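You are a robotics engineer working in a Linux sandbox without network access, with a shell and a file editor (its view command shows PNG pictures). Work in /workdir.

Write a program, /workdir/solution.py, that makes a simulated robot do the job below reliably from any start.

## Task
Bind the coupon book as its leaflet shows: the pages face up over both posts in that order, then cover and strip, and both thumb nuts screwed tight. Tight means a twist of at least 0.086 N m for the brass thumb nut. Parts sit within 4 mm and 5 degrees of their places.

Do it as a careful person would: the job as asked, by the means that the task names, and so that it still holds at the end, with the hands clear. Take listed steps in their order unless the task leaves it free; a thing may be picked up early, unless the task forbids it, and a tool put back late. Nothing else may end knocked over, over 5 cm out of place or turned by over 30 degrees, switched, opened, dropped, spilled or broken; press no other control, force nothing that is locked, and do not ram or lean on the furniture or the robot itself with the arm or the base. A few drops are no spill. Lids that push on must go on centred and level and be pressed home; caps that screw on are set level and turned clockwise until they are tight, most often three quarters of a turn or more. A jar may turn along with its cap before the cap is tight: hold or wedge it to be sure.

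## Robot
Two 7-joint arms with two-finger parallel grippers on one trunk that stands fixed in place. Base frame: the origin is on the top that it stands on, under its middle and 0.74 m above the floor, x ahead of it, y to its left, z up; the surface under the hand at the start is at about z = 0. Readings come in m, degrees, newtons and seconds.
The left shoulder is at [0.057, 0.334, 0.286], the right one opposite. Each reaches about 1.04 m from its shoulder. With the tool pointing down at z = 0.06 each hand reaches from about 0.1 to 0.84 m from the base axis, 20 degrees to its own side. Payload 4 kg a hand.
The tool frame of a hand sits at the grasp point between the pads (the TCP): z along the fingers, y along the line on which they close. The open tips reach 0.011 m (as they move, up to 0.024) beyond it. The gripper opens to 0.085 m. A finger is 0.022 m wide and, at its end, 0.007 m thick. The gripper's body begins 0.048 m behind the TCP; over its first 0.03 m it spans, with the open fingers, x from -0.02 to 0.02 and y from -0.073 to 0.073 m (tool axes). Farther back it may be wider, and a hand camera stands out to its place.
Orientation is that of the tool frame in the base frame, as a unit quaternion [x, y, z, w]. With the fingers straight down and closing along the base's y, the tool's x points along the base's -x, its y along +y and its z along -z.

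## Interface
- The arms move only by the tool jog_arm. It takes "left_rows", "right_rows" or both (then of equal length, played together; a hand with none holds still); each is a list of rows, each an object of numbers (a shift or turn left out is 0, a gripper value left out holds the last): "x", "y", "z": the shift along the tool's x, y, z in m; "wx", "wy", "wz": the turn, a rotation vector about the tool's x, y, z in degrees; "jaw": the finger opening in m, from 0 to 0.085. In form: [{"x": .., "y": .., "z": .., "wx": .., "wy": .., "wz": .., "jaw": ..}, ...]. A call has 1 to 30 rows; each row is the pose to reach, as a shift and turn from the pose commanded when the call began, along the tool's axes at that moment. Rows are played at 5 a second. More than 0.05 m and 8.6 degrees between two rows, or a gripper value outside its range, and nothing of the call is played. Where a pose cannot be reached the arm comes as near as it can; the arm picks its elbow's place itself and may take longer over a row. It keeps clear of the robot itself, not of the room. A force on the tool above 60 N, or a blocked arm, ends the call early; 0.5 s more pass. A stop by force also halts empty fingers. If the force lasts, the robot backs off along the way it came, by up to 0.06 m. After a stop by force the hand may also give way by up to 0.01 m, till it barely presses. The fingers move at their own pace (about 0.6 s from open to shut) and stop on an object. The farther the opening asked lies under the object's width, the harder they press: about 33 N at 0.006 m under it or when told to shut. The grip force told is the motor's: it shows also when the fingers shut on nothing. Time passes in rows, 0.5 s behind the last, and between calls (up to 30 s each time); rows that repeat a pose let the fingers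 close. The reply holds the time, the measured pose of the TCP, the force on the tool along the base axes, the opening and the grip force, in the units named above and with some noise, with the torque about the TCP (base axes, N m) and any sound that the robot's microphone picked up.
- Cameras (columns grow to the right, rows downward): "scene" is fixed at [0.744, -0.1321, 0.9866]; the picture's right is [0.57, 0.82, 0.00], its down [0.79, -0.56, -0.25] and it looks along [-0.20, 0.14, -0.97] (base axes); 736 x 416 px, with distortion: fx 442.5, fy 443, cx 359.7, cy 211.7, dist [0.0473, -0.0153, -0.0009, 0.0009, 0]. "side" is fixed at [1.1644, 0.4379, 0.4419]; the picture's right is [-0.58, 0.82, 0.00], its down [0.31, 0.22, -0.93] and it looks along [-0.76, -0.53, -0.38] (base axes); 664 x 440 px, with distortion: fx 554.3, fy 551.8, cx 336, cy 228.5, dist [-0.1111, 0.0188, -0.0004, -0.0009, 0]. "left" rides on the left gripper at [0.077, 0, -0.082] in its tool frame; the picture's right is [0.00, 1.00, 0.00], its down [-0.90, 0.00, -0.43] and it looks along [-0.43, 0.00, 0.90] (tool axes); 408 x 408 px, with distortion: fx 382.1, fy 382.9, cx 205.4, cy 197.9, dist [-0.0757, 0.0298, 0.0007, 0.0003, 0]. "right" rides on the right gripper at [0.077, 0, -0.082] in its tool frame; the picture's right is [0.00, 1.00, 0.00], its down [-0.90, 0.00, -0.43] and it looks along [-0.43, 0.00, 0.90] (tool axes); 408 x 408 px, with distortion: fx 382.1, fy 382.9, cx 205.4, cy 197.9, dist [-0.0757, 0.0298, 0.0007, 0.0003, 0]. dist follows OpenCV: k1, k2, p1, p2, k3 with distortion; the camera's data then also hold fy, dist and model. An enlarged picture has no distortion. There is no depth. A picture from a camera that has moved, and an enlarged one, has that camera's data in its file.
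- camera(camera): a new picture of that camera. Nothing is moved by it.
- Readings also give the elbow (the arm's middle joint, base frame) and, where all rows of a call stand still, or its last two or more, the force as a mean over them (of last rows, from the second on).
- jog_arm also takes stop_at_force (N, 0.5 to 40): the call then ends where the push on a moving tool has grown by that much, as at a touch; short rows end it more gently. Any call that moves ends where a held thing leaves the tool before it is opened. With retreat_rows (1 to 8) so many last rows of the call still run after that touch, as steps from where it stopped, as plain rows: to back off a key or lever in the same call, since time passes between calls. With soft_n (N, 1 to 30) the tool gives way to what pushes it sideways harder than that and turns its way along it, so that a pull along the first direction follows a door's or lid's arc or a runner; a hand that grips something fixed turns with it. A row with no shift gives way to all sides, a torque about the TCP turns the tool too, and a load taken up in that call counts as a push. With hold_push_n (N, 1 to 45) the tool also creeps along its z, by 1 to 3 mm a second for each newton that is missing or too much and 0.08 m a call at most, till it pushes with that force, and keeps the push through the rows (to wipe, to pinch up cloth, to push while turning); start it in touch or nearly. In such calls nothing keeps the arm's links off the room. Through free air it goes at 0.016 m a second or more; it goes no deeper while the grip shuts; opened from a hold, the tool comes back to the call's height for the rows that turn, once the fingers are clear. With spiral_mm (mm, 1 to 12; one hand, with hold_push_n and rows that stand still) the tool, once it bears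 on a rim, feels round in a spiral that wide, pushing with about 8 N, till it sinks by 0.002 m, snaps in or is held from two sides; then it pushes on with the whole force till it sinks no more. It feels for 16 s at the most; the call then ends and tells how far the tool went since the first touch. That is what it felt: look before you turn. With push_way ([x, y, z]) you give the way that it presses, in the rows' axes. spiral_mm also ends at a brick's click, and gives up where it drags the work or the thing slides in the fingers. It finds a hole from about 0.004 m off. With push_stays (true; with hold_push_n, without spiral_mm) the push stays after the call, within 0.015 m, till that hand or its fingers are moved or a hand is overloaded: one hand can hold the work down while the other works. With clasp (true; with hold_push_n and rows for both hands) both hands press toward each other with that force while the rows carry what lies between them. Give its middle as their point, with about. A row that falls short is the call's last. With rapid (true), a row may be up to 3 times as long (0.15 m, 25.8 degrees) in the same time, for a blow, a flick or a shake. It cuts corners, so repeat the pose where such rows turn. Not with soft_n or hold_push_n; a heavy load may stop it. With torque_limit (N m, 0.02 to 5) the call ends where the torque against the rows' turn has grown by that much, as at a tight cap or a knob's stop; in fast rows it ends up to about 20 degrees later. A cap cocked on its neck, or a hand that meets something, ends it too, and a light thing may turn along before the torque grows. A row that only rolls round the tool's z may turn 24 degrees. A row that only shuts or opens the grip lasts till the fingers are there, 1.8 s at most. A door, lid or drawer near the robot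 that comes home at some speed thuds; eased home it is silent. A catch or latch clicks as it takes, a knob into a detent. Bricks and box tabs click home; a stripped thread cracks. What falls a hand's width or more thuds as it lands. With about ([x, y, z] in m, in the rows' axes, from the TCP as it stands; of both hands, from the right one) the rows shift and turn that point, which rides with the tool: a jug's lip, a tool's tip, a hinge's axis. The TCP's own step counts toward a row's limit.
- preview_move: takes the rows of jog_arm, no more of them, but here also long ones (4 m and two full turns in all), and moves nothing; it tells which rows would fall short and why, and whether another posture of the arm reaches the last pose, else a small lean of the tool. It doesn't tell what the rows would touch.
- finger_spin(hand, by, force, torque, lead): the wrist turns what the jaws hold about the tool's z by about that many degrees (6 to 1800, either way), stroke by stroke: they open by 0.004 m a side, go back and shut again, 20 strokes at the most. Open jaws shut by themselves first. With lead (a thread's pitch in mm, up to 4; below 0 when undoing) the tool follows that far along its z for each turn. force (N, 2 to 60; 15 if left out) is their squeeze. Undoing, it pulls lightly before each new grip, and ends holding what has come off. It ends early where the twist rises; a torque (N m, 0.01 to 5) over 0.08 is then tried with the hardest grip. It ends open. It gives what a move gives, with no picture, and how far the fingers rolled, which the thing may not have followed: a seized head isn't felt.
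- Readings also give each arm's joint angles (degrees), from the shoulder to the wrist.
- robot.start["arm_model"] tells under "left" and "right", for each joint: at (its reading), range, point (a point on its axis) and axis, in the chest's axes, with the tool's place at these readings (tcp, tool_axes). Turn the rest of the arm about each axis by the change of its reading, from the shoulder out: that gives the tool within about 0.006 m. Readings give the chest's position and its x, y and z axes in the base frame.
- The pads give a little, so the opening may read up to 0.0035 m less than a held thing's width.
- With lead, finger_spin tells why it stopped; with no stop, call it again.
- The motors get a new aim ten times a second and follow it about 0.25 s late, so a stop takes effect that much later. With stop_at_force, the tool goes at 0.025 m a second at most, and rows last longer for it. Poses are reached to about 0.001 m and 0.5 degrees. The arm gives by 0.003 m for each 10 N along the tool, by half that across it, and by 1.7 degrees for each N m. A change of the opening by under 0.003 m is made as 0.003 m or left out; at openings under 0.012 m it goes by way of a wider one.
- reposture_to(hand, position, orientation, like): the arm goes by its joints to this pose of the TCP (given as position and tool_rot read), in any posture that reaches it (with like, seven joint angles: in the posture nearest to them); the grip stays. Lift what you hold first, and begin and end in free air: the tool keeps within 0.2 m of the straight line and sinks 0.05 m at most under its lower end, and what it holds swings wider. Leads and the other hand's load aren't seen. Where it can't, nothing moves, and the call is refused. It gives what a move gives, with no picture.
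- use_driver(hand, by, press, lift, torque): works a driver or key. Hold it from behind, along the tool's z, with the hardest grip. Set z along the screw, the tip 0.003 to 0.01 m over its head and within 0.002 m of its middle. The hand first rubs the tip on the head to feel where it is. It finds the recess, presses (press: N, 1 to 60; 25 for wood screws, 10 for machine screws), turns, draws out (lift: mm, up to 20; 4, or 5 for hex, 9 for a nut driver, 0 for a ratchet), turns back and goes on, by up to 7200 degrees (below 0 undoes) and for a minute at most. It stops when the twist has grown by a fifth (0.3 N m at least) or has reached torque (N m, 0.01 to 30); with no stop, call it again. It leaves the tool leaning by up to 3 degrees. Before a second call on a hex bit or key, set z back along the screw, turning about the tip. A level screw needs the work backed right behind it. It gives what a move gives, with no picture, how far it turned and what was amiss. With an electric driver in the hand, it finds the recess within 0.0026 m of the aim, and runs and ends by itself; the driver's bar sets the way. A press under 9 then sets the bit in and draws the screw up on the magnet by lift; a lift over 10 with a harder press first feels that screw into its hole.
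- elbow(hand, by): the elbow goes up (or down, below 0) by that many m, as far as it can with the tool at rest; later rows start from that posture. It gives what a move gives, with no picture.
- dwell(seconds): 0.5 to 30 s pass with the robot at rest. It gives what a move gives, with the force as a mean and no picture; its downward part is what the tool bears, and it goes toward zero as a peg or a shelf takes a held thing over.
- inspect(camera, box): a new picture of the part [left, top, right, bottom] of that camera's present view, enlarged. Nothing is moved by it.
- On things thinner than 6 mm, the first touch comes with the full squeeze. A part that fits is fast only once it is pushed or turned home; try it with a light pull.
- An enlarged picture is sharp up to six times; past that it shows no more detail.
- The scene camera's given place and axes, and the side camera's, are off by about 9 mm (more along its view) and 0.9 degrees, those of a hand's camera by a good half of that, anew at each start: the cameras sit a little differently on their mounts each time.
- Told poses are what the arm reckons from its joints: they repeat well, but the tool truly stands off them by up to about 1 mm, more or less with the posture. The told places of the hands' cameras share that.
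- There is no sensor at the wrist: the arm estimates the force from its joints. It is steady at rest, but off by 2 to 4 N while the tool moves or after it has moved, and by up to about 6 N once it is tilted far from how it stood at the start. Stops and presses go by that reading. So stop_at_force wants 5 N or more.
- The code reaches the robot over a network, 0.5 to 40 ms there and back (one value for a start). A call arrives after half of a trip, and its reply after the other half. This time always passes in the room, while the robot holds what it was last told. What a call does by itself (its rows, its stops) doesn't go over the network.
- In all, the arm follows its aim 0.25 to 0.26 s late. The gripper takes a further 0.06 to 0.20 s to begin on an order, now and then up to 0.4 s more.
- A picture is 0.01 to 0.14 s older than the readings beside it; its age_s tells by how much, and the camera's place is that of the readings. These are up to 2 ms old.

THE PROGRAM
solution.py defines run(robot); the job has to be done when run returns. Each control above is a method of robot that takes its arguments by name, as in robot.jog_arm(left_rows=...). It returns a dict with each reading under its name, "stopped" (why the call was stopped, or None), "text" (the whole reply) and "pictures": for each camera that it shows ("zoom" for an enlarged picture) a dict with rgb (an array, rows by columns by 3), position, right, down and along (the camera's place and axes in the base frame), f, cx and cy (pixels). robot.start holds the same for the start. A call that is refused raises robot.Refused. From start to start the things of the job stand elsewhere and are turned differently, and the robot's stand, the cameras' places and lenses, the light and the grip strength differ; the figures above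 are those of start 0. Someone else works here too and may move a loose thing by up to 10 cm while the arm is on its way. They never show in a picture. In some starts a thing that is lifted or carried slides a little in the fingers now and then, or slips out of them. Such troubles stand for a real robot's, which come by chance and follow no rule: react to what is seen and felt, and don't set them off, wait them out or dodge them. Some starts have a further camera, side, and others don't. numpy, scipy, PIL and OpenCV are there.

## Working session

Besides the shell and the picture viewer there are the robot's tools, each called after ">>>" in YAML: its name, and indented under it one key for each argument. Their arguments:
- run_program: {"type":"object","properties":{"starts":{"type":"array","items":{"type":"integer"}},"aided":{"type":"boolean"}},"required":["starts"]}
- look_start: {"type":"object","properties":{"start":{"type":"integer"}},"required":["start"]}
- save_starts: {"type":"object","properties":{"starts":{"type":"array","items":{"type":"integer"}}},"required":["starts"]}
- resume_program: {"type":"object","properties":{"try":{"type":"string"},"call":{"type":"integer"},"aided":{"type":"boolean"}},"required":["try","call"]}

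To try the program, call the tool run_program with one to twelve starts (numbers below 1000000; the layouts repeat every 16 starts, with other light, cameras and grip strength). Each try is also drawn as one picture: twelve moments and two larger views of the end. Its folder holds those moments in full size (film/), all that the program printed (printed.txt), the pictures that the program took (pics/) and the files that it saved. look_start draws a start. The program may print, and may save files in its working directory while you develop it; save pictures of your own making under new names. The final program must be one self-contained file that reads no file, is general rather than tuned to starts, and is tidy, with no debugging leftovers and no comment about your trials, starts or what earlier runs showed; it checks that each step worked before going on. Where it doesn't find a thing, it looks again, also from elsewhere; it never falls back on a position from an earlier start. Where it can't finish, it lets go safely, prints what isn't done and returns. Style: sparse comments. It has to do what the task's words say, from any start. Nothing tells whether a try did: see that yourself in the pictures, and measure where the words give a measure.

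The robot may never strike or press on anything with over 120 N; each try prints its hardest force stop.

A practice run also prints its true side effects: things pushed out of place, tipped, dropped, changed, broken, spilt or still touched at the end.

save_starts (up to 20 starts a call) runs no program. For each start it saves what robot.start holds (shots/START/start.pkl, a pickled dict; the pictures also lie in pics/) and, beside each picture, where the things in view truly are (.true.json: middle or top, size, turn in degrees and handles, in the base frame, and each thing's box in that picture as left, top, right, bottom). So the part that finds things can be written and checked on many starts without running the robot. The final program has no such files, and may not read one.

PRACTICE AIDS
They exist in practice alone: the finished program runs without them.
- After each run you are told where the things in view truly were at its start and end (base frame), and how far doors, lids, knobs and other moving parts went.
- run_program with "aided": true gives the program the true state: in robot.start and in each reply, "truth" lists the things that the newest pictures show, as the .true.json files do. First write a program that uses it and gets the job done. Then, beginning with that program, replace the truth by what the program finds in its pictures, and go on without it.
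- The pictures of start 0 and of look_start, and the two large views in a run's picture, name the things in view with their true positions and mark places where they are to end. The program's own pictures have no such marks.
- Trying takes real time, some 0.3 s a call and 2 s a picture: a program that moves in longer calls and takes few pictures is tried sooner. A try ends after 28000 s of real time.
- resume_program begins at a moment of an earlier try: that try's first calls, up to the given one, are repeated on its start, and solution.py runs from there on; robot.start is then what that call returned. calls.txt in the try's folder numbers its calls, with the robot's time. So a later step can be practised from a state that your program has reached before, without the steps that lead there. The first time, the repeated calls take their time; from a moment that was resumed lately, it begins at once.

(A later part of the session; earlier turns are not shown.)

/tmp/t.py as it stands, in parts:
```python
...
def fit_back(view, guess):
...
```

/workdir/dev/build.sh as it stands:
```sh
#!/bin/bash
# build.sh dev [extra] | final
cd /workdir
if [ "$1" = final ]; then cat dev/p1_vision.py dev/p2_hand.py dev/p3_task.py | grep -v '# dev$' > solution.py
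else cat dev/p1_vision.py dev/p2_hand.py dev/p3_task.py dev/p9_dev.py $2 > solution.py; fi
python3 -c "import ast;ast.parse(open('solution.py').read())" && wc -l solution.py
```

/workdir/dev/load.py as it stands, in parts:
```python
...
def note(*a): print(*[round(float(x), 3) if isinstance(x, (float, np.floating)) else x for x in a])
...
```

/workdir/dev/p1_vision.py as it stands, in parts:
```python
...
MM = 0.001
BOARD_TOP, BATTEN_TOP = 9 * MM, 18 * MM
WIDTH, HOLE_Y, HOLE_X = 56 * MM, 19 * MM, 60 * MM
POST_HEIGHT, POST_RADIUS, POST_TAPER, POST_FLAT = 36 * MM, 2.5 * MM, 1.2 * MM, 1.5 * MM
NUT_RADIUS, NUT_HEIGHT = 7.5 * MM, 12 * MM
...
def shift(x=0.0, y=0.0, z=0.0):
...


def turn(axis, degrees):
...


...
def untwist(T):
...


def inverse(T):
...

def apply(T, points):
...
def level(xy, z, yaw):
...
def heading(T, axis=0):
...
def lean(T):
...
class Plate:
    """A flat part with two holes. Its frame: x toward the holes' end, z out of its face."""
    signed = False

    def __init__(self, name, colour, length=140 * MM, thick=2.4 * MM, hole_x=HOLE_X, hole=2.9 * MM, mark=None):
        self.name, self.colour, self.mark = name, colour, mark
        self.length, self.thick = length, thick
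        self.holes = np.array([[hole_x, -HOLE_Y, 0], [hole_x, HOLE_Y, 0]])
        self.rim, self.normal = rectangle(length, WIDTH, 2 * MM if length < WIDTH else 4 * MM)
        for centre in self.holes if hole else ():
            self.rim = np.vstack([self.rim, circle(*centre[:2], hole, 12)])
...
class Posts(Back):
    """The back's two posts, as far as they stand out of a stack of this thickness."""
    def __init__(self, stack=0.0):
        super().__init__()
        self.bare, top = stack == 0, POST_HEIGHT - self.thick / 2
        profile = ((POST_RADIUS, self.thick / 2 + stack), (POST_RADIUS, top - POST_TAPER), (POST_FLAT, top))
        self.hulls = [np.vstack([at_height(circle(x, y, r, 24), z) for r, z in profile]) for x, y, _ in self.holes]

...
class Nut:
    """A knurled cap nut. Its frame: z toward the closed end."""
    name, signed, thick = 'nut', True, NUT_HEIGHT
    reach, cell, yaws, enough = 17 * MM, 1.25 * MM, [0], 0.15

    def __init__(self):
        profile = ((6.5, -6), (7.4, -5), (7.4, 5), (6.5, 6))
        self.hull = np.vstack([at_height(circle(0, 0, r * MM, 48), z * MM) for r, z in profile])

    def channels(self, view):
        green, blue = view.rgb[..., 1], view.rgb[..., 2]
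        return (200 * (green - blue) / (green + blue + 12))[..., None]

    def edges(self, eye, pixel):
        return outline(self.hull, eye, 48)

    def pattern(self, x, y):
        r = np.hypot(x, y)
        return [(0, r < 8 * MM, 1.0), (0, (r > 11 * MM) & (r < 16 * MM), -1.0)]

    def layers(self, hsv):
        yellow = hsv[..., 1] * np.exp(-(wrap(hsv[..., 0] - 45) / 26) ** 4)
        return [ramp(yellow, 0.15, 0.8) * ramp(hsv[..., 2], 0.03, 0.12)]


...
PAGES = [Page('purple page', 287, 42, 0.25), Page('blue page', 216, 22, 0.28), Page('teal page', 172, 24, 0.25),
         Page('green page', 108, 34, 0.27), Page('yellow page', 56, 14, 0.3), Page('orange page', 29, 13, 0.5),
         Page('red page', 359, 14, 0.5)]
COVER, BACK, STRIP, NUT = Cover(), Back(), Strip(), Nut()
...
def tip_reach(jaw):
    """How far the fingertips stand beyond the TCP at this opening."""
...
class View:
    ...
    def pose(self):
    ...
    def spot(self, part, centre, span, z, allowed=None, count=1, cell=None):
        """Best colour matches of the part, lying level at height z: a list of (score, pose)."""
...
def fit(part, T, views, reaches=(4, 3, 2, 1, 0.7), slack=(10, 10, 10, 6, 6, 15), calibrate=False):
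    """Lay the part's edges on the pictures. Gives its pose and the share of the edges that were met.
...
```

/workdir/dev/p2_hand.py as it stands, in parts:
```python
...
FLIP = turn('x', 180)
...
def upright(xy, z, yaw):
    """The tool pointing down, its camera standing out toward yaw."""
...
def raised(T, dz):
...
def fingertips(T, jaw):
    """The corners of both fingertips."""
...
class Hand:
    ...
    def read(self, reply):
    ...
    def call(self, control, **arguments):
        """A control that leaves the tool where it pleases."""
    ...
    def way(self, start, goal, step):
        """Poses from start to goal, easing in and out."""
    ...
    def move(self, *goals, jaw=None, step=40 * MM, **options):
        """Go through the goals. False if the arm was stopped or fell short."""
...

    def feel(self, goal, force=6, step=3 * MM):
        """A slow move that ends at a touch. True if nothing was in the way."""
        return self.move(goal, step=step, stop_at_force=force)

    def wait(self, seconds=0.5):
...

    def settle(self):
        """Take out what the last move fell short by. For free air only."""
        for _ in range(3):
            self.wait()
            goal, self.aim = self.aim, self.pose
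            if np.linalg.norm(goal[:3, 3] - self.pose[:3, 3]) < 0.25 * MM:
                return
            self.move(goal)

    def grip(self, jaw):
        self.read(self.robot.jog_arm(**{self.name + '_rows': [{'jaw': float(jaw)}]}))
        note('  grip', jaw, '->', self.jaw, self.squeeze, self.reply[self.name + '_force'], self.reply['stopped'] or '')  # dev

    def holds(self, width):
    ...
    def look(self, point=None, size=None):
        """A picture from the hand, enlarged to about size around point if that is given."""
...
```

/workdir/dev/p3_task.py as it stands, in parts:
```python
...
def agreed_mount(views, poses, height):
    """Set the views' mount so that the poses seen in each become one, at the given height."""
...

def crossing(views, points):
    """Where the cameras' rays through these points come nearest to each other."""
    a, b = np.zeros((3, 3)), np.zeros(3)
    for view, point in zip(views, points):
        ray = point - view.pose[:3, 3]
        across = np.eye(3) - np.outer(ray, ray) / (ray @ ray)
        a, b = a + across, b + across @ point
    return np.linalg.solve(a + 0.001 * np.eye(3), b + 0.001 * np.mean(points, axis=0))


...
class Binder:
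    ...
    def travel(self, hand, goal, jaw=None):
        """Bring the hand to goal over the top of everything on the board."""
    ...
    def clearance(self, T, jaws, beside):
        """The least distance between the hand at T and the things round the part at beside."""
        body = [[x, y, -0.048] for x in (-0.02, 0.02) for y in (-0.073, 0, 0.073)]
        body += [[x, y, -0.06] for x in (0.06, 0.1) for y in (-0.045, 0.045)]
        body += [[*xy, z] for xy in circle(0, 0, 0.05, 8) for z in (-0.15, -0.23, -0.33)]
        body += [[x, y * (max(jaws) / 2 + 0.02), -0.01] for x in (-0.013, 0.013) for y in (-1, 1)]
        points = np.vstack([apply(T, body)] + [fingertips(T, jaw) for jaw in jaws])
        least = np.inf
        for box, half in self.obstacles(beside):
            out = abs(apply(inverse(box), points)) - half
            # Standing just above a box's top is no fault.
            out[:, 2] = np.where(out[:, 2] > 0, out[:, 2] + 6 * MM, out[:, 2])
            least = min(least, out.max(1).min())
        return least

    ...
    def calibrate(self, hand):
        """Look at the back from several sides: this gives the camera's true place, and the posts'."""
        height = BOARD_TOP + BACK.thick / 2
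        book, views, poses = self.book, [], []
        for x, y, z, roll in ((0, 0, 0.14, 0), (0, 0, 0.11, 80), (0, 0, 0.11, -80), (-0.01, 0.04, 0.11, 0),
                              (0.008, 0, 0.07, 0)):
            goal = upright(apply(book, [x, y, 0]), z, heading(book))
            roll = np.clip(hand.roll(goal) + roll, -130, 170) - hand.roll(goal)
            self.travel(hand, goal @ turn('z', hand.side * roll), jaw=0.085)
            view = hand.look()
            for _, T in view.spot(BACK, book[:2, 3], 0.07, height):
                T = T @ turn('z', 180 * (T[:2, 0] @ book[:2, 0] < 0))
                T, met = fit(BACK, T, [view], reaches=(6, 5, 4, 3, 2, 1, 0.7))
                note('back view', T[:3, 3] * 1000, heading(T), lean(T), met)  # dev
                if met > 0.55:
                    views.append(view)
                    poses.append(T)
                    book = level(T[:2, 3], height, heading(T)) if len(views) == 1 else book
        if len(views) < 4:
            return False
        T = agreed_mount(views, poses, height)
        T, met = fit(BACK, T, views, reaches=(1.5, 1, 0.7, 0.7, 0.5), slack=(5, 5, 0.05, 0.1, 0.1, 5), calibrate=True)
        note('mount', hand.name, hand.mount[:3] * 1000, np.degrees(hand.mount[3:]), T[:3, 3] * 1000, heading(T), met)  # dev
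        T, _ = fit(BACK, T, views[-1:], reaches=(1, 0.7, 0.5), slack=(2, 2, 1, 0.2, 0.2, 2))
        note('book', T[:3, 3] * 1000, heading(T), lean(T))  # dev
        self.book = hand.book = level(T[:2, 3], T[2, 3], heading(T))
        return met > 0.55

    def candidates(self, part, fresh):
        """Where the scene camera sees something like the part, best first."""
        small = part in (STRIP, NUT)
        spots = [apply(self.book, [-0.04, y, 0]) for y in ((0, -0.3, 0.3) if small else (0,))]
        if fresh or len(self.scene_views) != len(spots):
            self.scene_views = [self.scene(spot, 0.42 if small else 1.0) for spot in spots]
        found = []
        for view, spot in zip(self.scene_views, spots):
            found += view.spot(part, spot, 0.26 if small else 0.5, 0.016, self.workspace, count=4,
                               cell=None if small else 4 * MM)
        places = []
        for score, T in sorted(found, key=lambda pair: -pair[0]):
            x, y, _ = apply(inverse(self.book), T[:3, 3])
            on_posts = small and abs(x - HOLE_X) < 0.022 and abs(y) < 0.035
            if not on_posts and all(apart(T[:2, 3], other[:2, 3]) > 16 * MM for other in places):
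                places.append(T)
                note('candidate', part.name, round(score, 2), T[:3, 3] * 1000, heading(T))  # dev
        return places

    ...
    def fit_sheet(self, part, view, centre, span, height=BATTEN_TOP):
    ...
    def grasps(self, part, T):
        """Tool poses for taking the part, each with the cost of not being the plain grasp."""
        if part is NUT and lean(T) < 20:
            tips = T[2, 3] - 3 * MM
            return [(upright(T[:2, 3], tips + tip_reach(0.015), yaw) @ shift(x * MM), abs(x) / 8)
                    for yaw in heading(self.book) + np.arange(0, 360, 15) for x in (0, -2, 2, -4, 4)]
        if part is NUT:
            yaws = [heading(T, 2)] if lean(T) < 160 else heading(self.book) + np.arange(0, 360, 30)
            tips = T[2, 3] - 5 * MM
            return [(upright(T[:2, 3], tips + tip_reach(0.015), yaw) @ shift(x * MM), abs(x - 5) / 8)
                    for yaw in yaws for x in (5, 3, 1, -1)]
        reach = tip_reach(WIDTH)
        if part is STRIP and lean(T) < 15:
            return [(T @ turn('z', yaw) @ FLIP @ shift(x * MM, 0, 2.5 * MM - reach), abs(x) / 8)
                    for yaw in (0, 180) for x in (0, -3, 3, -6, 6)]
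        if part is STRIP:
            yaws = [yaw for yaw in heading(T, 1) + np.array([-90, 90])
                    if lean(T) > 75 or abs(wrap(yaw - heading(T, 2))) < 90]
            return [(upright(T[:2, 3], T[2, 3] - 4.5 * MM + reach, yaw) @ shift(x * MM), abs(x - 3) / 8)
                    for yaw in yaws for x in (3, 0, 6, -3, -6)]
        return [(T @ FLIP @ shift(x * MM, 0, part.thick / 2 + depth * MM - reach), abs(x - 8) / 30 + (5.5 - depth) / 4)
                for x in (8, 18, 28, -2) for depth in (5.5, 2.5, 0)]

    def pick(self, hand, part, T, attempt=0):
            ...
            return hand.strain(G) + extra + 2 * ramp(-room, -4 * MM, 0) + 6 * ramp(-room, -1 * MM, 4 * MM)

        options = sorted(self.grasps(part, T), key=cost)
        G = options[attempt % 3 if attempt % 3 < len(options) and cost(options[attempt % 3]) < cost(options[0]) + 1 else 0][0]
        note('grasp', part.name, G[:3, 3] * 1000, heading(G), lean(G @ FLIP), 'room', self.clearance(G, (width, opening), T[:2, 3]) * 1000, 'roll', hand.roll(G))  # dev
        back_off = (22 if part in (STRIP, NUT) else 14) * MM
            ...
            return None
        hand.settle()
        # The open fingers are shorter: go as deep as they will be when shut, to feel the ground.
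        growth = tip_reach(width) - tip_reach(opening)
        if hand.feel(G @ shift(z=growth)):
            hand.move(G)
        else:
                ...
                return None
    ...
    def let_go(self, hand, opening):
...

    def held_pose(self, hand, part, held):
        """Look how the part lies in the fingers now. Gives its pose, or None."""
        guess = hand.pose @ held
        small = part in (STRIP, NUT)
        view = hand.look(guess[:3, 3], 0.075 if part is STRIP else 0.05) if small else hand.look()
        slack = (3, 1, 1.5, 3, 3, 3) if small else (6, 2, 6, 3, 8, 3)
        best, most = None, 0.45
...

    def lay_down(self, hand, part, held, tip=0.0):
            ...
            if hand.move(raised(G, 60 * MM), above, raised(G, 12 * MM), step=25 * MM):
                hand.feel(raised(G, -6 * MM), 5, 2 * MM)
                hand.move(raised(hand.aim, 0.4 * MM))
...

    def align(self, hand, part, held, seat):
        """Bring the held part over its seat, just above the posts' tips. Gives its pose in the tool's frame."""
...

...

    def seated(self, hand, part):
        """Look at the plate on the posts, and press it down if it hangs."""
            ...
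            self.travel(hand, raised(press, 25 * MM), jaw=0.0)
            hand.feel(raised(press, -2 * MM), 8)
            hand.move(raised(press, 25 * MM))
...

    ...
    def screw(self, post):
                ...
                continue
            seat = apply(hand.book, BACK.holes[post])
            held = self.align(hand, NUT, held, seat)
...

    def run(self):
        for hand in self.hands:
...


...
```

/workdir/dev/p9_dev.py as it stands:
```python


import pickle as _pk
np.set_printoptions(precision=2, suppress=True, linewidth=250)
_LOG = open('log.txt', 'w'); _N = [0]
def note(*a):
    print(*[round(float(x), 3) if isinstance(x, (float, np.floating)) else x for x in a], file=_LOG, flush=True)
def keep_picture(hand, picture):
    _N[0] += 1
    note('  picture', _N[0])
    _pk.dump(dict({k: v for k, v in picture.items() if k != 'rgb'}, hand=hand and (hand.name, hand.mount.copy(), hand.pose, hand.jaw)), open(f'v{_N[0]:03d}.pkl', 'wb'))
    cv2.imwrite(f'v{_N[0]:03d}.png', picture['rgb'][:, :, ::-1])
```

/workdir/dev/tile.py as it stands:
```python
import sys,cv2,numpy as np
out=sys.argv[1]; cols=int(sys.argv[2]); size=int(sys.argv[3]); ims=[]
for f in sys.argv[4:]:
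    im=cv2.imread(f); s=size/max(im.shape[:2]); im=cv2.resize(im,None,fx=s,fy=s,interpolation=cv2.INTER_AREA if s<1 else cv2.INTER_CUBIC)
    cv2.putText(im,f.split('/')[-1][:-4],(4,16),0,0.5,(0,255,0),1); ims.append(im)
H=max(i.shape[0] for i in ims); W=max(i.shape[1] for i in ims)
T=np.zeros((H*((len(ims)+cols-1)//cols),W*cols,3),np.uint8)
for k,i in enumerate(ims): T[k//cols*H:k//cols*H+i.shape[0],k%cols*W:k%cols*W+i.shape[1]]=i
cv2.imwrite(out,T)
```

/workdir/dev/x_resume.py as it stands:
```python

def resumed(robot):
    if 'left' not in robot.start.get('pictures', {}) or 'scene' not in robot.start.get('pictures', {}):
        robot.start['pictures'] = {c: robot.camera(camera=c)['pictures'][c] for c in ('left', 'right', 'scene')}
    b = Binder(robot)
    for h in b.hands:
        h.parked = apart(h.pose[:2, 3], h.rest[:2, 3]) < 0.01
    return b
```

View /tmp/a.png

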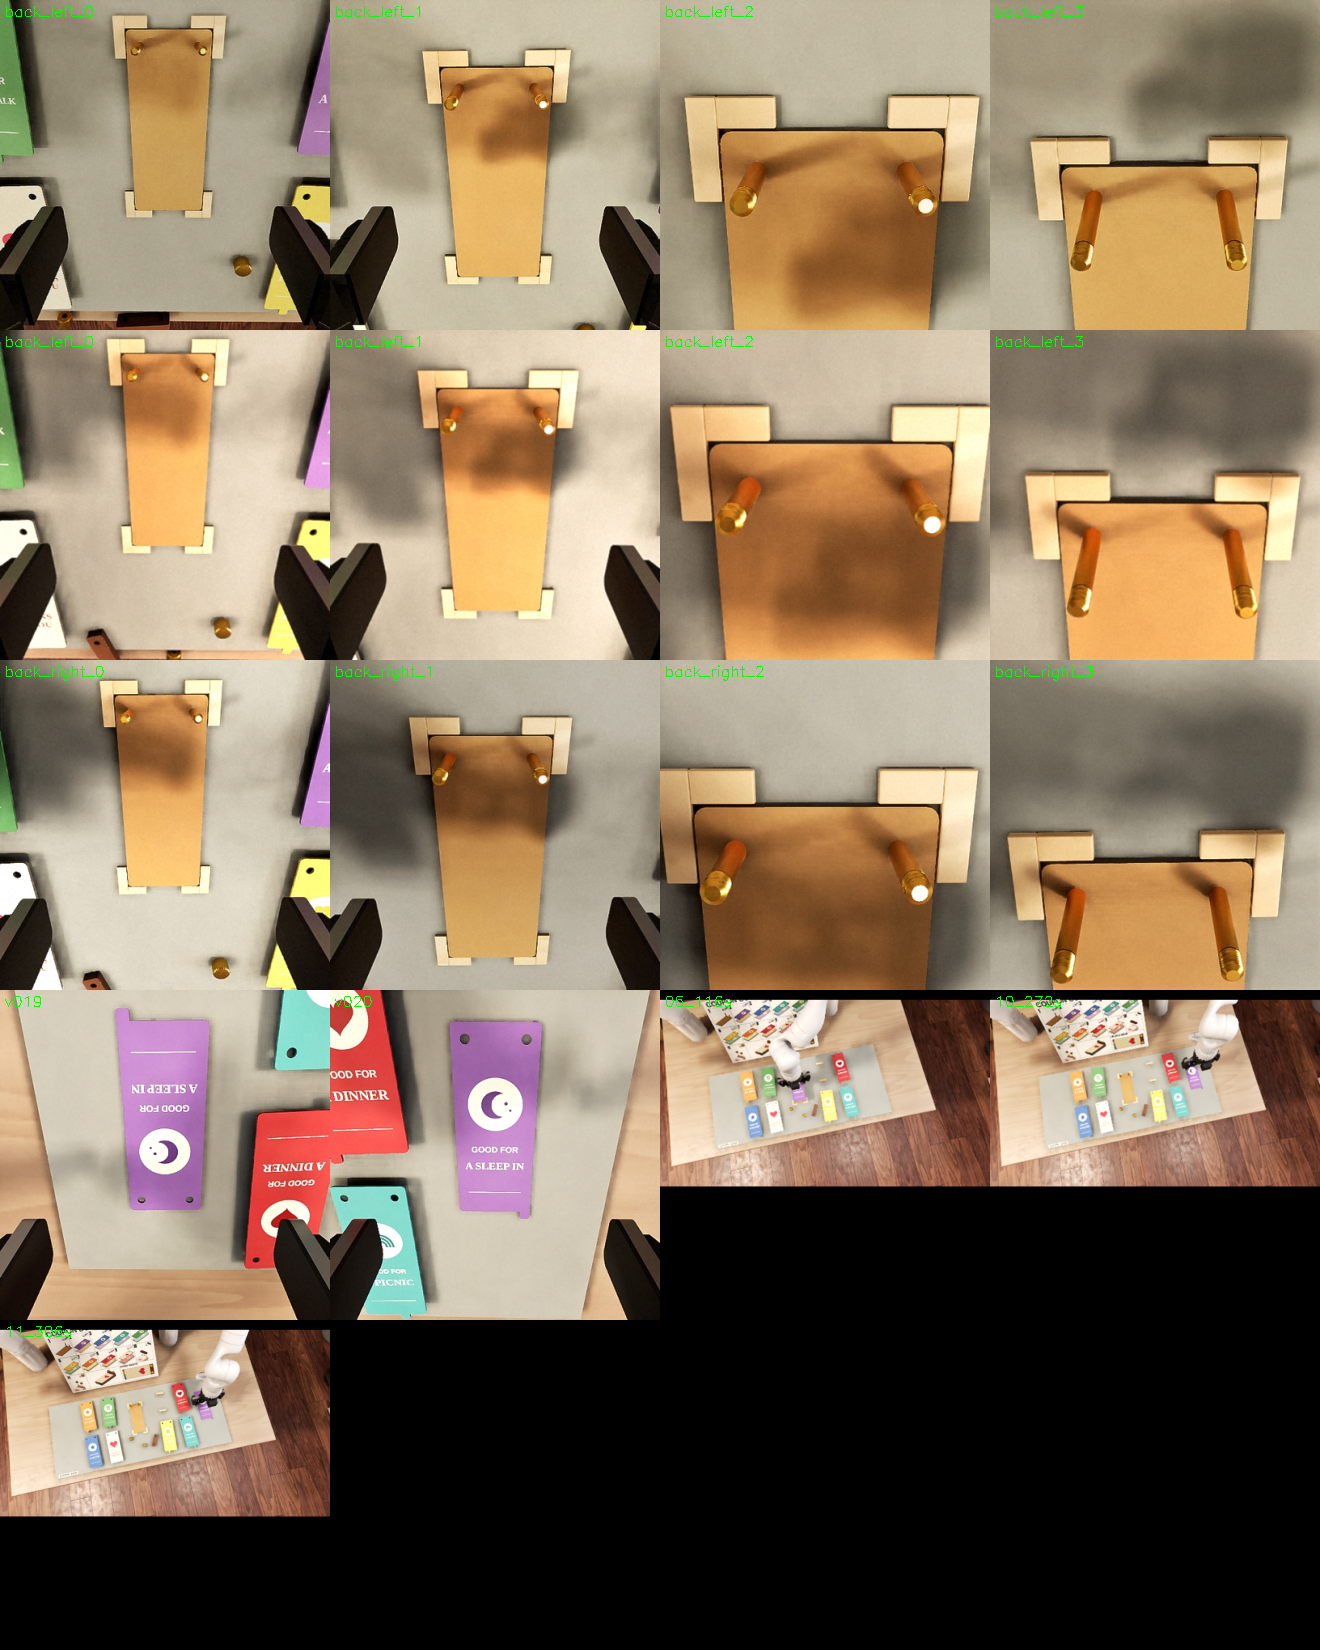

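```bash
cd /workdir; python3 - <<'E'
s=open('dev/p3_task.py').read()
old=s[s.index("            view = hand.look()\n            for _, T in view.spot(BACK"):s.index("    def candidates(")]
new='''            view = hand.look()
            for _, T in view.spot(BACK, book[:2, 3], 0.07, height):
                T, met = fit_back(view, T @ turn('z', 180 * (T[:2, 0] @ book[:2, 0] < 0)))
                note('back view', T[:3, 3] * 1000, heading(T), lean(T), met)  # dev
                if met > 0.55:
                    views.append(view)
                    poses.append(T)
                    book = level(T[:2, 3], height, heading(T)) if len(views) == 1 else book
        if len(views) < 4:
            return False
        T = agreed_mount(views, poses, height)
        T, met = fit(Posts(), T, views, reaches=(1.5, 1, 0.7, 0.7, 0.5), slack=(5, 5, 0.05, 0.1, 0.1, 5), calibrate=True)
        note('mount', hand.name, hand.mount[:3] * 1000, np.degrees(hand.mount[3:]), T[:3, 3] * 1000, heading(T), met)  # dev
        self.book = hand.book = level(T[:2, 3], height, heading(T))
        return met > 0.55

'''
s=s.replace(old,new)
s=s.replace('''def crossing(''','''def fit_back(view, guess):
    """The jig's blocks are easily taken for the back's ends, so the posts decide."""
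    best, most = guess, 0.0
    for x in (0, 4, -4, 8, -8, 12, -12):
        T, _ = fit(BACK, guess @ shift(x * MM), [view], reaches=(5, 4, 3, 2, 1.5), slack=(5, 10, 10, 1, 1, 15))
        T, met = fit(Posts(), T, [view], reaches=(1.5, 1.5, 1, 0.7, 0.7), slack=(3, 3, 3, 2, 2, 2))
        if met > most:
            best, most = T, met
        if most > 0.75:
            break
    return best, most


def crossing(''')
open('dev/p3_task.py','w').write(s)
E
grep -n inspect runs/006_start9/calls.txt | sed -n 18,22p
cat > dev/x1.py <<'E'

def run(robot):
    b = resumed(robot); h = b.hands[0]
    b.book = book = level((0.44, 0.1), 0.0105, 180)
    h.mount[:] = np.r_[np.array([1.96, -3.43, 4.83]) * MM, np.radians([-0.05, -0.27, 0.08])]
    P = PAGES[0]
    xy = h.pose[:2, 3]
    for tipz, jaw in ((10.0, 53), (9.5, 53), (9.0, 53), (9.5, 50), (9.0, 50)):
        h.move(upright(xy, 0.11, 180), jaw=0.085)
        T = b.fit_sheet(P, h.look(), xy, 0.08, 0.011)
        G = upright(apply(T, [0.04, 0, 0]), tipz * MM + tip_reach(WIDTH), heading(T))
        h.move(raised(G, 0.012), jaw=0.064); h.settle(); h.move(G, step=3 * MM); h.wait()
        note('TRY', tipz, jaw, 'tips', (h.pose[2, 3] - tip_reach(WIDTH)) * 1000, h.reply['left_force'])
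        h.grip(jaw * MM)
        h.look(apply(h.pose, [0.005, 0.028, 0.018]), 0.035)
        h.move(raised(h.aim, 0.01), step=3 * MM); h.wait(1)
        h.look()
        note('   after', h.jaw, h.squeeze, h.reply['text'][-200:] if 0 else '')
        h.move(G, step=3 * MM); h.grip(0.064); h.move(raised(G, 0.03))
E
dev/build.sh dev "dev/x_resume.py dev/x1.py"
```

```text
96:96 154.9 s inspect
109:109 177.3 s inspect
125:125 200.2 s inspect
140:140 219.0 s inspect
155:155 236.7 s inspect
1227 solution.py
```

>>> resume_program:
  try: "006_start9"
  call: 109

```text
start 9: the program ran to its end; ended at 295 s after 111 calls; force stops 0; side effects: none; picture: runs/008_start9/film.png
truly, at the start (base frame, m): purple coupon page middle [0.389, 0.225, 0.019], turned 88.0 degrees; blue coupon page middle [0.555, -0.12, 0.019], turned 93.0 degrees; teal coupon page middle [0.556, 0.32, 0.019], turned 92.0 degrees; green coupon page middle [0.388, -0.025, 0.019], turned 87.0 degrees; yellow coupon page middle [0.556, 0.225, 0.019], turned 87.0 degrees; orange coupon page middle [0.388, -0.12, 0.019], turned 92.0 degrees; red coupon page middle [0.389, 0.32, 0.019], turned 93.0 degrees; cream heart cover middle [0.552, -0.025, 0.02], turned 92.0 degrees; walnut binding strip middle [0.56, 0.159, 0.013], turned -25.0 degrees; brass thumb nut middle [0.573, 0.108, 0.015], turned 1.0 degrees; brass thumb nut middle [0.532, 0.054, 0.015], turned -99.0 degrees; coupon book leaflet middle [0.156, 0.03, 0.133], turned 90.0 degrees; coupon book back middle [0.44, 0.1, 0.027], turned 90.0 degrees; coupon book board middle [0.47, 0.1, 0.009], turned 90.0 degrees
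truly, at the end (base frame, m): purple coupon page middle [0.441, 0.411, 0.01], turned 91.0 degrees; blue coupon page middle [0.555, -0.12, 0.019], turned 93.0 degrees; teal coupon page middle [0.556, 0.32, 0.019], turned 92.0 degrees; green coupon page middle [0.389, -0.025, 0.019], turned 87.0 degrees; yellow coupon page middle [0.556, 0.225, 0.019], turned 87.0 degrees; orange coupon page middle [0.388, -0.12, 0.019], turned 92.0 degrees; red coupon page middle [0.389, 0.32, 0.019], turned 93.0 degrees; cream heart cover middle [0.552, -0.025, 0.02], turned 92.0 degrees; walnut binding strip middle [0.56, 0.159, 0.013], turned -25.0 degrees; brass thumb nut middle [0.573, 0.108, 0.015], turned 1.0 degrees; brass thumb nut middle [0.532, 0.054, 0.015], turned -99.0 degrees; coupon book back middle [0.44, 0.099, 0.027], turned 90.0 degrees; coupon book board middle [0.47, 0.1, 0.009], turned 90.0 degrees; wood type leaflet middle [0.3, 0.519, -0.202], turned 0.0 degrees; coupon book leaflet middle [0.156, 0.03, 0.133], turned 90.0 degrees
```

```bash
cd /workdir; grep -v "move\|picture" runs/008_start9/log.txt | cut -c1-150; python3 dev/tile.py /tmp/a.png 5 300 runs/008_start9/v0{02,05,08,11,14,03,06,09,12,15}.png
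```

```text
sheet purple page 0.9 [438.64 413.02   9.32] -179.517 0.235 0.873
TRY 10.0 53 tips 10.133 [0.0, 1.2, 1.5]
  grip 0.053 -> 0.054 1.1 [-0.3, -0.1, 2.1] 
   after 0.053 0.1 
  grip 0.064 -> 0.064 0.0 [0.4, 1.0, 0.7] 
sheet purple page 0.92 [438.6  411.93   9.29] -179.467 0.316 0.886
TRY 9.5 53 tips 9.833 [0.5, 0.8, 1.5]
  grip 0.053 -> 0.054 0.2 [0.3, 1.2, 2.7] 
   after 0.053 0.1 
  grip 0.064 -> 0.064 0.0 [0.5, -0.1, 0.7] 
sheet purple page 0.91 [438.42 411.18   9.55] -179.417 0.283 0.874
TRY 9.0 53 tips 8.533 [0.5, 0.8, 0.0]
  grip 0.053 -> 0.052 2.8 [0.1, 0.0, 5.2] 
   after 0.052 0.0 
  grip 0.064 -> 0.064 0.1 [0.1, 0.5, 1.1] 
sheet purple page 0.88 [437.99 410.75   9.43] -179.41 0.331 0.887
TRY 9.5 50 tips 9.933 [1.5, -0.2, 1.0]
  grip 0.05 -> 0.05 0.4 [-0.7, 0.4, 3.9] 
   after 0.05 0.0 
  grip 0.064 -> 0.064 0.1 [0.3, 0.3, 0.8] 
sheet purple page 0.87 [438.   410.73   9.16] -179.34 0.281 0.874
TRY 9.0 50 tips 9.033 [-0.1, 0.4, 1.1]
  grip 0.05 -> 0.048 2.0 [0.6, 0.5, 5.5] 
   after 0.05 0.1 
  grip 0.064 -> 0.064 0.0 [0.2, 1.9, 1.6] 
```

View /tmp/a.png

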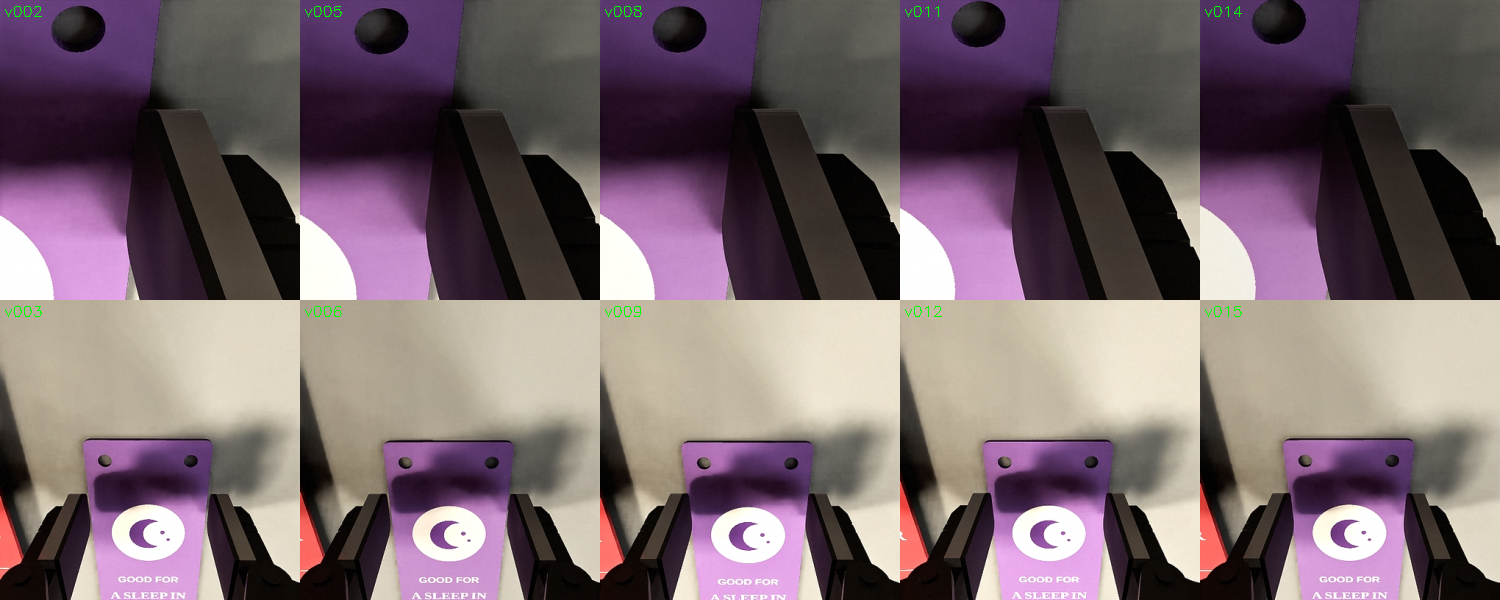

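```bash
cd /workdir; cat > dev/x1.py <<'E'

def run(robot):
    b = resumed(robot); h = b.hands[0]
    b.book = book = level((0.44, 0.1), 0.0105, 180)
    h.mount[:] = np.r_[np.array([1.96, -3.43, 4.83]) * MM, np.radians([-0.05, -0.27, 0.08])]
    P = PAGES[0]
    xy = h.pose[:2, 3]
    for pitch, deep, jaws in ((0, 1, (59, 56, 53)), (0, 3, (53,)), (0, 3, (58, 54.5)), (15, 1, (53,)), (15, 2.5, (58, 54.5)), (30, 1, (53,)), (30, 2.5, (58, 54.5)), (-15, 2, (53,))):
        h.move(upright(xy, 0.11, 180), jaw=0.085)
        T = b.fit_sheet(P, h.look(), xy, 0.08, 0.011)
        G = upright(apply(T, [0.04, 0, 0]), 0, heading(T)) @ turn('y', pitch)
        G = raised(G, BOARD_TOP - deep * MM - fingertips(G, WIDTH)[:, 2].min())
        h.move(raised(G, 0.012), jaw=0.062); h.settle(); h.move(G, step=3 * MM); h.wait()
        note('TRY', pitch, deep, jaws, 'tips', fingertips(h.pose, WIDTH)[:, 2].min() * 1000, h.reply['left_force'])
        for jaw in jaws:
            h.grip(jaw * MM)
        h.move(raised(h.aim, 0.012), step=3 * MM); h.wait(1)
        h.look()
        note('   after', h.jaw, h.squeeze)
        h.move(raised(G, (deep + 0.5) * MM), step=3 * MM); h.grip(0.064); h.move(raised(G, 0.03))
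E
dev/build.sh dev "dev/x_resume.py dev/x1.py"
```

```text
1228 solution.py
```

>>> resume_program:
  try: "006_start9"
  call: 109

```text
start 9: the program ran to its end; ended at 362 s after 164 calls; force stops 0; side effects: none; picture: runs/009_start9/film.png
truly, at the start (base frame, m): purple coupon page middle [0.389, 0.225, 0.019], turned 88.0 degrees; blue coupon page middle [0.555, -0.12, 0.019], turned 93.0 degrees; teal coupon page middle [0.556, 0.32, 0.019], turned 92.0 degrees; green coupon page middle [0.388, -0.025, 0.019], turned 87.0 degrees; yellow coupon page middle [0.556, 0.225, 0.019], turned 87.0 degrees; orange coupon page middle [0.388, -0.12, 0.019], turned 92.0 degrees; red coupon page middle [0.389, 0.32, 0.019], turned 93.0 degrees; cream heart cover middle [0.552, -0.025, 0.02], turned 92.0 degrees; walnut binding strip middle [0.56, 0.159, 0.013], turned -25.0 degrees; brass thumb nut middle [0.573, 0.108, 0.015], turned 1.0 degrees; brass thumb nut middle [0.532, 0.054, 0.015], turned -99.0 degrees; coupon book leaflet middle [0.156, 0.03, 0.133], turned 90.0 degrees; coupon book back middle [0.44, 0.1, 0.027], turned 90.0 degrees; coupon book board middle [0.47, 0.1, 0.009], turned 90.0 degrees
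truly, at the end (base frame, m): purple coupon page middle [0.443, 0.415, 0.01], turned 90.0 degrees; blue coupon page middle [0.555, -0.12, 0.019], turned 93.0 degrees; teal coupon page middle [0.556, 0.32, 0.019], turned 92.0 degrees; green coupon page middle [0.389, -0.025, 0.019], turned 87.0 degrees; yellow coupon page middle [0.556, 0.225, 0.019], turned 87.0 degrees; orange coupon page middle [0.388, -0.12, 0.019], turned 92.0 degrees; red coupon page middle [0.389, 0.32, 0.019], turned 93.0 degrees; cream heart cover middle [0.552, -0.025, 0.02], turned 92.0 degrees; walnut binding strip middle [0.56, 0.159, 0.013], turned -25.0 degrees; brass thumb nut middle [0.573, 0.108, 0.015], turned 1.0 degrees; brass thumb nut middle [0.532, 0.054, 0.015], turned -99.0 degrees; coupon book back middle [0.44, 0.099, 0.027], turned 90.0 degrees; coupon book board middle [0.47, 0.1, 0.009], turned 90.0 degrees; wood type leaflet middle [0.3, 0.519, -0.202], turned 0.0 degrees
```

```bash
cd /workdir; grep -v "move\|picture\|grip 0.064" runs/009_start9/log.txt | cut -c1-150
```

```text
sheet purple page 0.89 [438.76 413.04   9.48] -179.519 0.309 0.874
TRY 0 1 (59, 56, 53) tips 7.693 [0.2, 0.9, 1.3]
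  grip 0.059 -> 0.059 0.2 [0.0, 0.9, 1.9] 
  grip 0.056 -> 0.056 0.1 [0.8, 0.0, 3.2] 
  grip 0.053 -> 0.053 1.3 [-0.5, 0.7, 6.4] 
   after 0.053 0.0
sheet purple page 0.88 [438.72 412.75   9.18] -179.481 0.435 0.867
TRY 0 3 (53,) tips 7.211 [1.0, -0.1, 3.4]
  grip 0.053 -> 0.053 4.1 [-0.5, 0.5, 10.6] 
   after 0.052 0.1
sheet purple page 0.91 [438.21 412.02   9.42] -179.332 0.219 0.871
TRY 0 3 (58, 54.5) tips 7.133 [-0.7, 0.2, 3.7]
  grip 0.058 -> 0.057 1.0 [-0.3, 0.7, 6.2] 
  grip 0.054 -> 0.054 4.4 [0.4, 1.0, 11.9] 
   after 0.056 0.1
sheet purple page 0.91 [438.17 412.11   9.24] -179.411 0.349 0.874
TRY 15 1 (53,) tips 8.662 [1.1, 1.5, 1.1]
  grip 0.053 -> 0.056 20.2 [0.5, 1.7, 2.7] 
   after 0.056 19.4
sheet purple page 0.87 [438.   412.85   9.35] -179.587 0.243 0.858
TRY 15 2.5 (58, 54.5) tips 7.138 [1.5, 1.0, 1.6]
  grip 0.058 -> 0.059 1.2 [1.2, 0.6, 2.5] 
  grip 0.054 -> 0.056 3.6 [-0.7, 0.2, -0.1] stopped in row 1 (left hand): the held thing left the tool; the commanded pose is now the measured one
   after 0.056 3.5
sheet purple page 0.91 [438.81 413.73   9.11] 179.062 0.323 0.859
TRY 30 1 (53,) tips 7.91 [2.5, 0.2, 0.2]
  grip 0.053 -> 0.056 20.2 [2.3, 0.2, 2.0] 
   after 0.056 19.6
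sheet purple page 0.91 [439.32 414.58   9.23] 179.197 0.35 0.879
TRY 30 2.5 (58, 54.5) tips 7.408 [1.9, -0.5, 2.3]
  grip 0.058 -> 0.057 0.4 [1.6, -0.2, 3.9] 
  grip 0.054 -> 0.056 14.9 [2.6, 0.3, 5.3] 
   after 0.055 0.1
sheet purple page 0.87 [439.32 415.03   9.26] 178.971 0.365 0.864
TRY -15 2 (53,) tips 7.125 [-1.0, 2.1, 2.1]
  grip 0.053 -> 0.056 20.2 [-0.8, 0.9, 7.7] 
   after 0.056 20.2
```

```bash
cd /workdir; python3 dev/tile.py /tmp/a.png 3 330 runs/009_start9/v0{08,12,16}.png; python3 dev/tile.py /tmp/b.png 1 736 runs/006_start9/film/11*;
```

```text
(no output)
```

View /tmp/a.png

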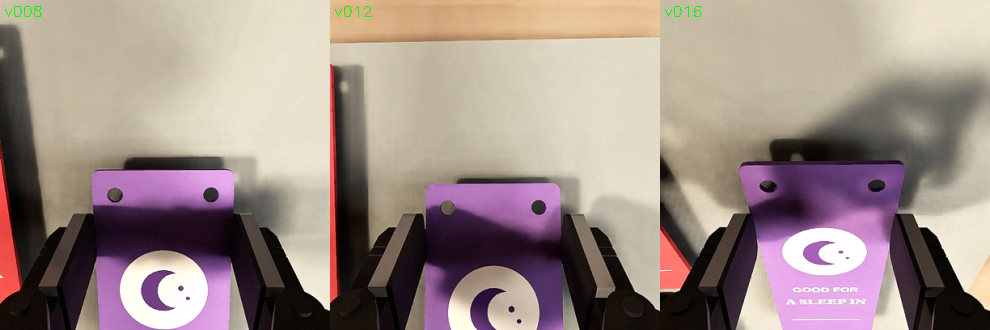

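```bash
cd /workdir; python3 - <<'E'
s=open('dev/p2_hand.py').read()
old=s[s.index("    def settle(self):"):s.index("    def grip(self")]
new='''    def anchor(self):
        """Count the next move from where the tool truly is, which takes out what it fell short by."""
        self.aim = shift(*(self.pose[:3, 3] - self.aim[:3, 3])) @ self.aim

'''
s=s.replace(old,new)
s=s.replace('''    def feel(self, goal, force=6, step=3 * MM):
        """A slow move that ends at a touch. True if nothing was in the way."""
        return self.move(goal, step=step, stop_at_force=force)''','''    def feel(self, *goals, force=6, step=3 * MM):
        """A slow move that ends at a touch. True if nothing was in the way."""
        return self.move(*goals, step=step, stop_at_force=force)''')
open('dev/p2_hand.py','w').write(s)

s=open('dev/p3_task.py').read()
s=s.replace("body += [[x, y, -0.06] for x in (0.06, 0.1) for y in (-0.045, 0.045)]","body += [[x, y, z] for x, z in ((0.06, -0.08), (0.1, -0.07), (0.11, -0.095)) for y in (-0.03, 0.03)]")
s=s.replace('''abs(x - 8) / 30 + (5.5 - depth) / 4)
                for x in (8, 18, 28, -2) for depth in (5.5, 2.5, 0)]''','''abs(x - 46) / 20 + (5.5 - depth) / 4)
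                for x in (46, 40, 32, 22) for depth in (5.5, 2.5)]''')
s=s.replace('''        hand.settle()
        # The open''','''        hand.wait()
        hand.anchor()
        # The open''')
s=s.replace("if hand.feel(G @ shift(z=growth)):","if hand.feel(G @ shift(z=3 * MM - back_off), G @ shift(z=growth)):")
s=s.replace("hand.feel(raised(G, -6 * MM), 5, 2 * MM)","hand.feel(raised(G, -6 * MM), force=5, step=2 * MM)")
s=s.replace("hand.feel(raised(press, -2 * MM), 8)","hand.feel(raised(press, -2 * MM), force=8)")
s=s.replace('''    def held_pose(self, hand, part, held):
        """Look how the part lies in the fingers now. Gives its pose, or None."""
        guess = hand.pose @ held
        small = part in (STRIP, NUT)
        view = hand.look(guess[:3, 3], 0.075 if part is STRIP else 0.05) if small else hand.look()
''','''    def held_pose(self, hand, part, held, view):
        """How the part lies in the fingers now: its pose in the tool's frame, or None."""
        small = part in (STRIP, NUT)
''')
s=s.replace('''            if met > most:
                best, most = T, met
            if most > 0.7:
                break
        note('held', part.name, None if best is None else ((inverse(hand.pose) @ best)[:3, 3] * 1000, lean(best)), most, (x, z, tip), 'was', held[:3, 3] * 1000)  # dev
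''','''            if met > most:
                best, most = inverse(hand.pose) @ T, met
            if most > 0.7:
                break
        note('held', part.name, None if best is None else (best[:3, 3] * 1000, np.degrees(untwist(best @ FLIP)[3:])), most, (x, z, tip), 'was', held[:3, 3] * 1000)  # dev
''')
old=s[s.index("    def align(self"):s.index("    def seated(self")]
new='''    def sight_posts(self, hand, view):
        """Take the posts' place from this view: the back has some play in its jig."""
        posts, best, most = Posts(self.stack - BOARD_TOP - BACK.thick), None, 0.45
        for x, y in ((0, 0), (1.5, 0), (-1.5, 0), (0, 1.5), (0, -1.5)):
            T, met = fit(posts, hand.book @ shift(x * MM, y * MM), [view], reaches=(1.5, 1.2, 1, 0.7, 0.5, 0.4),
                         slack=(1.5, 1.5, 1.5, 0.3, 0.1, 1))
            if met > most:
                best, most = T, met
            if most > 0.72:
                break
        note('posts', None if best is None else (apply(inverse(hand.book), apply(best, posts.tips)) - posts.tips).ravel() * 1000, most, (x, y))  # dev
        return apply(hand.book if best is None else best, posts.tips)

    def over(self, hand, part, held, tips, gap):
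        """The tool's pose that holds the part level, its holes this far above the tips."""
        T = level(tips.mean(0), tips[:, 2].mean() + part.thick / 2 + gap, heading(hand.book))
        if part is NUT:
            return T @ turn('z', -90 - heading(inverse(held), 1)) @ inverse(held)
        T = level(T[:2, 3], T[2, 3], np.degrees(np.arctan2(*(tips[1] - tips[0])[1::-1])) - 90)
        G = T @ shift(-part.holes[0, 0]) @ inverse(held)
        return T @ turn('z', 180) @ inverse(held) if part is STRIP and G[:2, 0] @ T[:2, 0] < 0 else G

    def align(self, hand, part, held, posts):
        """Sight the held part and the posts in one picture, and come down to just above them.

        Gives the part's pose in the tool's frame, the posts' tips and the tool's pose at first touch.
        """
        for _ in range(4):
            tips = apply(hand.book, Posts().tips)
            aside = shift(*(-10 * MM * hand.book[:3, 0]))
            if not self.travel(hand, aside @ self.over(hand, part, held, tips[posts], 14 * MM)):
                return None
            view = hand.look(tips.mean(0), 0.08) if part in (STRIP, NUT) else hand.look()
            before, held = held, self.held_pose(hand, part, held, view) if hand.holds(part.width) else None
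            if held is None or lean(held @ FLIP) > 30:
                return None
            change = untwist(inverse(before) @ held)
            if np.linalg.norm(change[:3]) < 3 * MM and np.linalg.norm(change[3:5]) < 0.05:
                break
        tips = self.sight_posts(hand, view)[posts]
        touch = self.over(hand, part, held, tips, 0)
        for gap in (8, 5, 2.5):
            hand.anchor()
            if not hand.move(raised(touch, gap * MM), step=5 * MM):
                return None
        hand.anchor()
        return held, tips, touch

    def thread(self, hand, part, held):
        """Lower the held plate over both posts and let go. False if it is not over them."""
        for _ in range(3):
            aligned = self.align(hand, part, held, [0, 1])
            if aligned is None:
                return False
            held, tips, touch = aligned
            ground = max(self.stack + 0.5 * MM, JIG_TOP + MM)
            drop = min(tips[:, 2].mean() - self.stack - 0.5 * MM, fingertips(touch, WIDTH)[:, 2].min() - ground + max(0, self.stack - JIG_TOP))
            hand.feel(raised(touch, 0.7 * MM), raised(touch, -drop), force=8, step=2.5 * MM)
            view = hand.look(tips.mean(0), 0.08) if part is STRIP else hand.look()
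            held = self.held_pose(hand, part, held, view) if hand.holds(WIDTH) else None
            if held is None:
                return False
            holes = apply(hand.pose @ held, part.holes)
            sunk = tips[:, 2].mean() - holes[:, 2].max() + part.thick / 2
            note('sunk', sunk * 1000, 'drop', drop * 1000, 'holes', (np.sort(holes, 0) - np.sort(tips, 0))[:, :2].ravel() * 1000)  # dev
            if sunk > 3 * MM:
                self.let_go(hand, WIDTH + 10 * MM)
                return True
            hand.move(raised(touch, 10 * MM), step=8 * MM)
        return False

'''
s=s.replace(old,new)
old=s[s.index("            seat = apply(hand.book, BACK.holes[post])"):s.index("    def run(self):")]
new='''            held, tips, touch = self.align(hand, NUT, held, [post])
            hand.feel(raised(touch, 0.7 * MM), raised(touch, -7 * MM), force=6, step=1 * MM)
            note('nut bottom', (hand.pose @ held)[:3, 3] * 1000 - [0, 0, 6], hand.reply['text'])  # dev
            hand.look(tips[0], 0.05)
            r = hand.call('finger_spin', by=1800, force=15, torque=0.12, lead=0.8)
            note(r['text'])  # dev
            hand.look(tips[0], 0.05)
            self.let_go(hand, 0.03)
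            return

'''
s=s.replace(old,new)
open('dev/p3_task.py','w').write(s)

s=open('dev/p1_vision.py').read()
s=s.replace("BOARD_TOP, BATTEN_TOP = 9 * MM, 18 * MM","BOARD_TOP, JIG_TOP, BATTEN_TOP = 9 * MM, 13 * MM, 18 * MM")
s=s.replace('''out of its face."""
    signed = False''','''out of its face."""
    signed, width = False, WIDTH''')
s=s.replace("name, signed, thick = 'nut', True, NUT_HEIGHT","name, signed, thick, width = 'nut', True, NUT_HEIGHT, 2 * NUT_RADIUS")
s=s.replace("self.bare, top = stack == 0, POST_HEIGHT - self.thick / 2\n","self.bare, top = stack < MM, POST_HEIGHT - self.thick / 2\n        self.tips = self.holes + [0, 0, top]\n")
open('dev/p1_vision.py','w').write(s)
E
dev/build.sh dev
```

```text
1210 solution.py
```

>>> run_program:
  starts: [9]

```text
start 9: the program ran to its end; ended at 650 s after 424 calls; force stops 0; side effects: none; picture: runs/010_start9/film.png
truly, at the start (base frame, m): purple coupon page middle [0.389, 0.225, 0.019], turned 88.0 degrees; blue coupon page middle [0.555, -0.12, 0.019], turned 93.0 degrees; teal coupon page middle [0.556, 0.32, 0.019], turned 92.0 degrees; green coupon page middle [0.388, -0.025, 0.019], turned 87.0 degrees; yellow coupon page middle [0.556, 0.225, 0.019], turned 87.0 degrees; orange coupon page middle [0.388, -0.12, 0.019], turned 92.0 degrees; red coupon page middle [0.389, 0.32, 0.019], turned 93.0 degrees; cream heart cover middle [0.552, -0.025, 0.02], turned 92.0 degrees; walnut binding strip middle [0.56, 0.159, 0.013], turned -25.0 degrees; brass thumb nut middle [0.573, 0.108, 0.015], turned 1.0 degrees; brass thumb nut middle [0.532, 0.054, 0.015], turned -99.0 degrees; coupon book leaflet middle [0.156, 0.03, 0.133], turned 90.0 degrees; coupon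 book back middle [0.44, 0.1, 0.027], turned 90.0 degrees; coupon book board middle [0.47, 0.1, 0.009], turned 90.0 degrees
truly, at the end (base frame, m): purple coupon page middle [0.444, 0.1, 0.013], turned 89.0 degrees; blue coupon page middle [0.444, 0.1, 0.015], turned 90.0 degrees; teal coupon page middle [0.444, 0.099, 0.017], turned 89.0 degrees; green coupon page middle [0.444, 0.099, 0.019], turned 90.0 degrees; yellow coupon page middle [0.444, 0.099, 0.021], turned 90.0 degrees; orange coupon page middle [0.444, 0.099, 0.023], turned 89.0 degrees; red coupon page middle [0.444, 0.099, 0.025], turned 89.0 degrees; cream heart cover middle [0.44, 0.099, 0.027], turned 90.0 degrees; walnut binding strip middle [0.38, 0.1, 0.033], turned 90.0 degrees; brass thumb nut middle [0.573, 0.108, 0.015], turned 1.0 degrees; brass thumb nut middle [0.38, 0.119, 0.045], turned 43.0 degrees; coupon book back middle [0.44, 0.1, 0.027], turned 90.0 degrees; coupon book board middle [0.47, 0.1, 0.009], turned 90.0 degrees; coupon book leaflet middle [0.156, 0.03, 0.133], turned 90.0 degrees
Not done: the nut was not found
```

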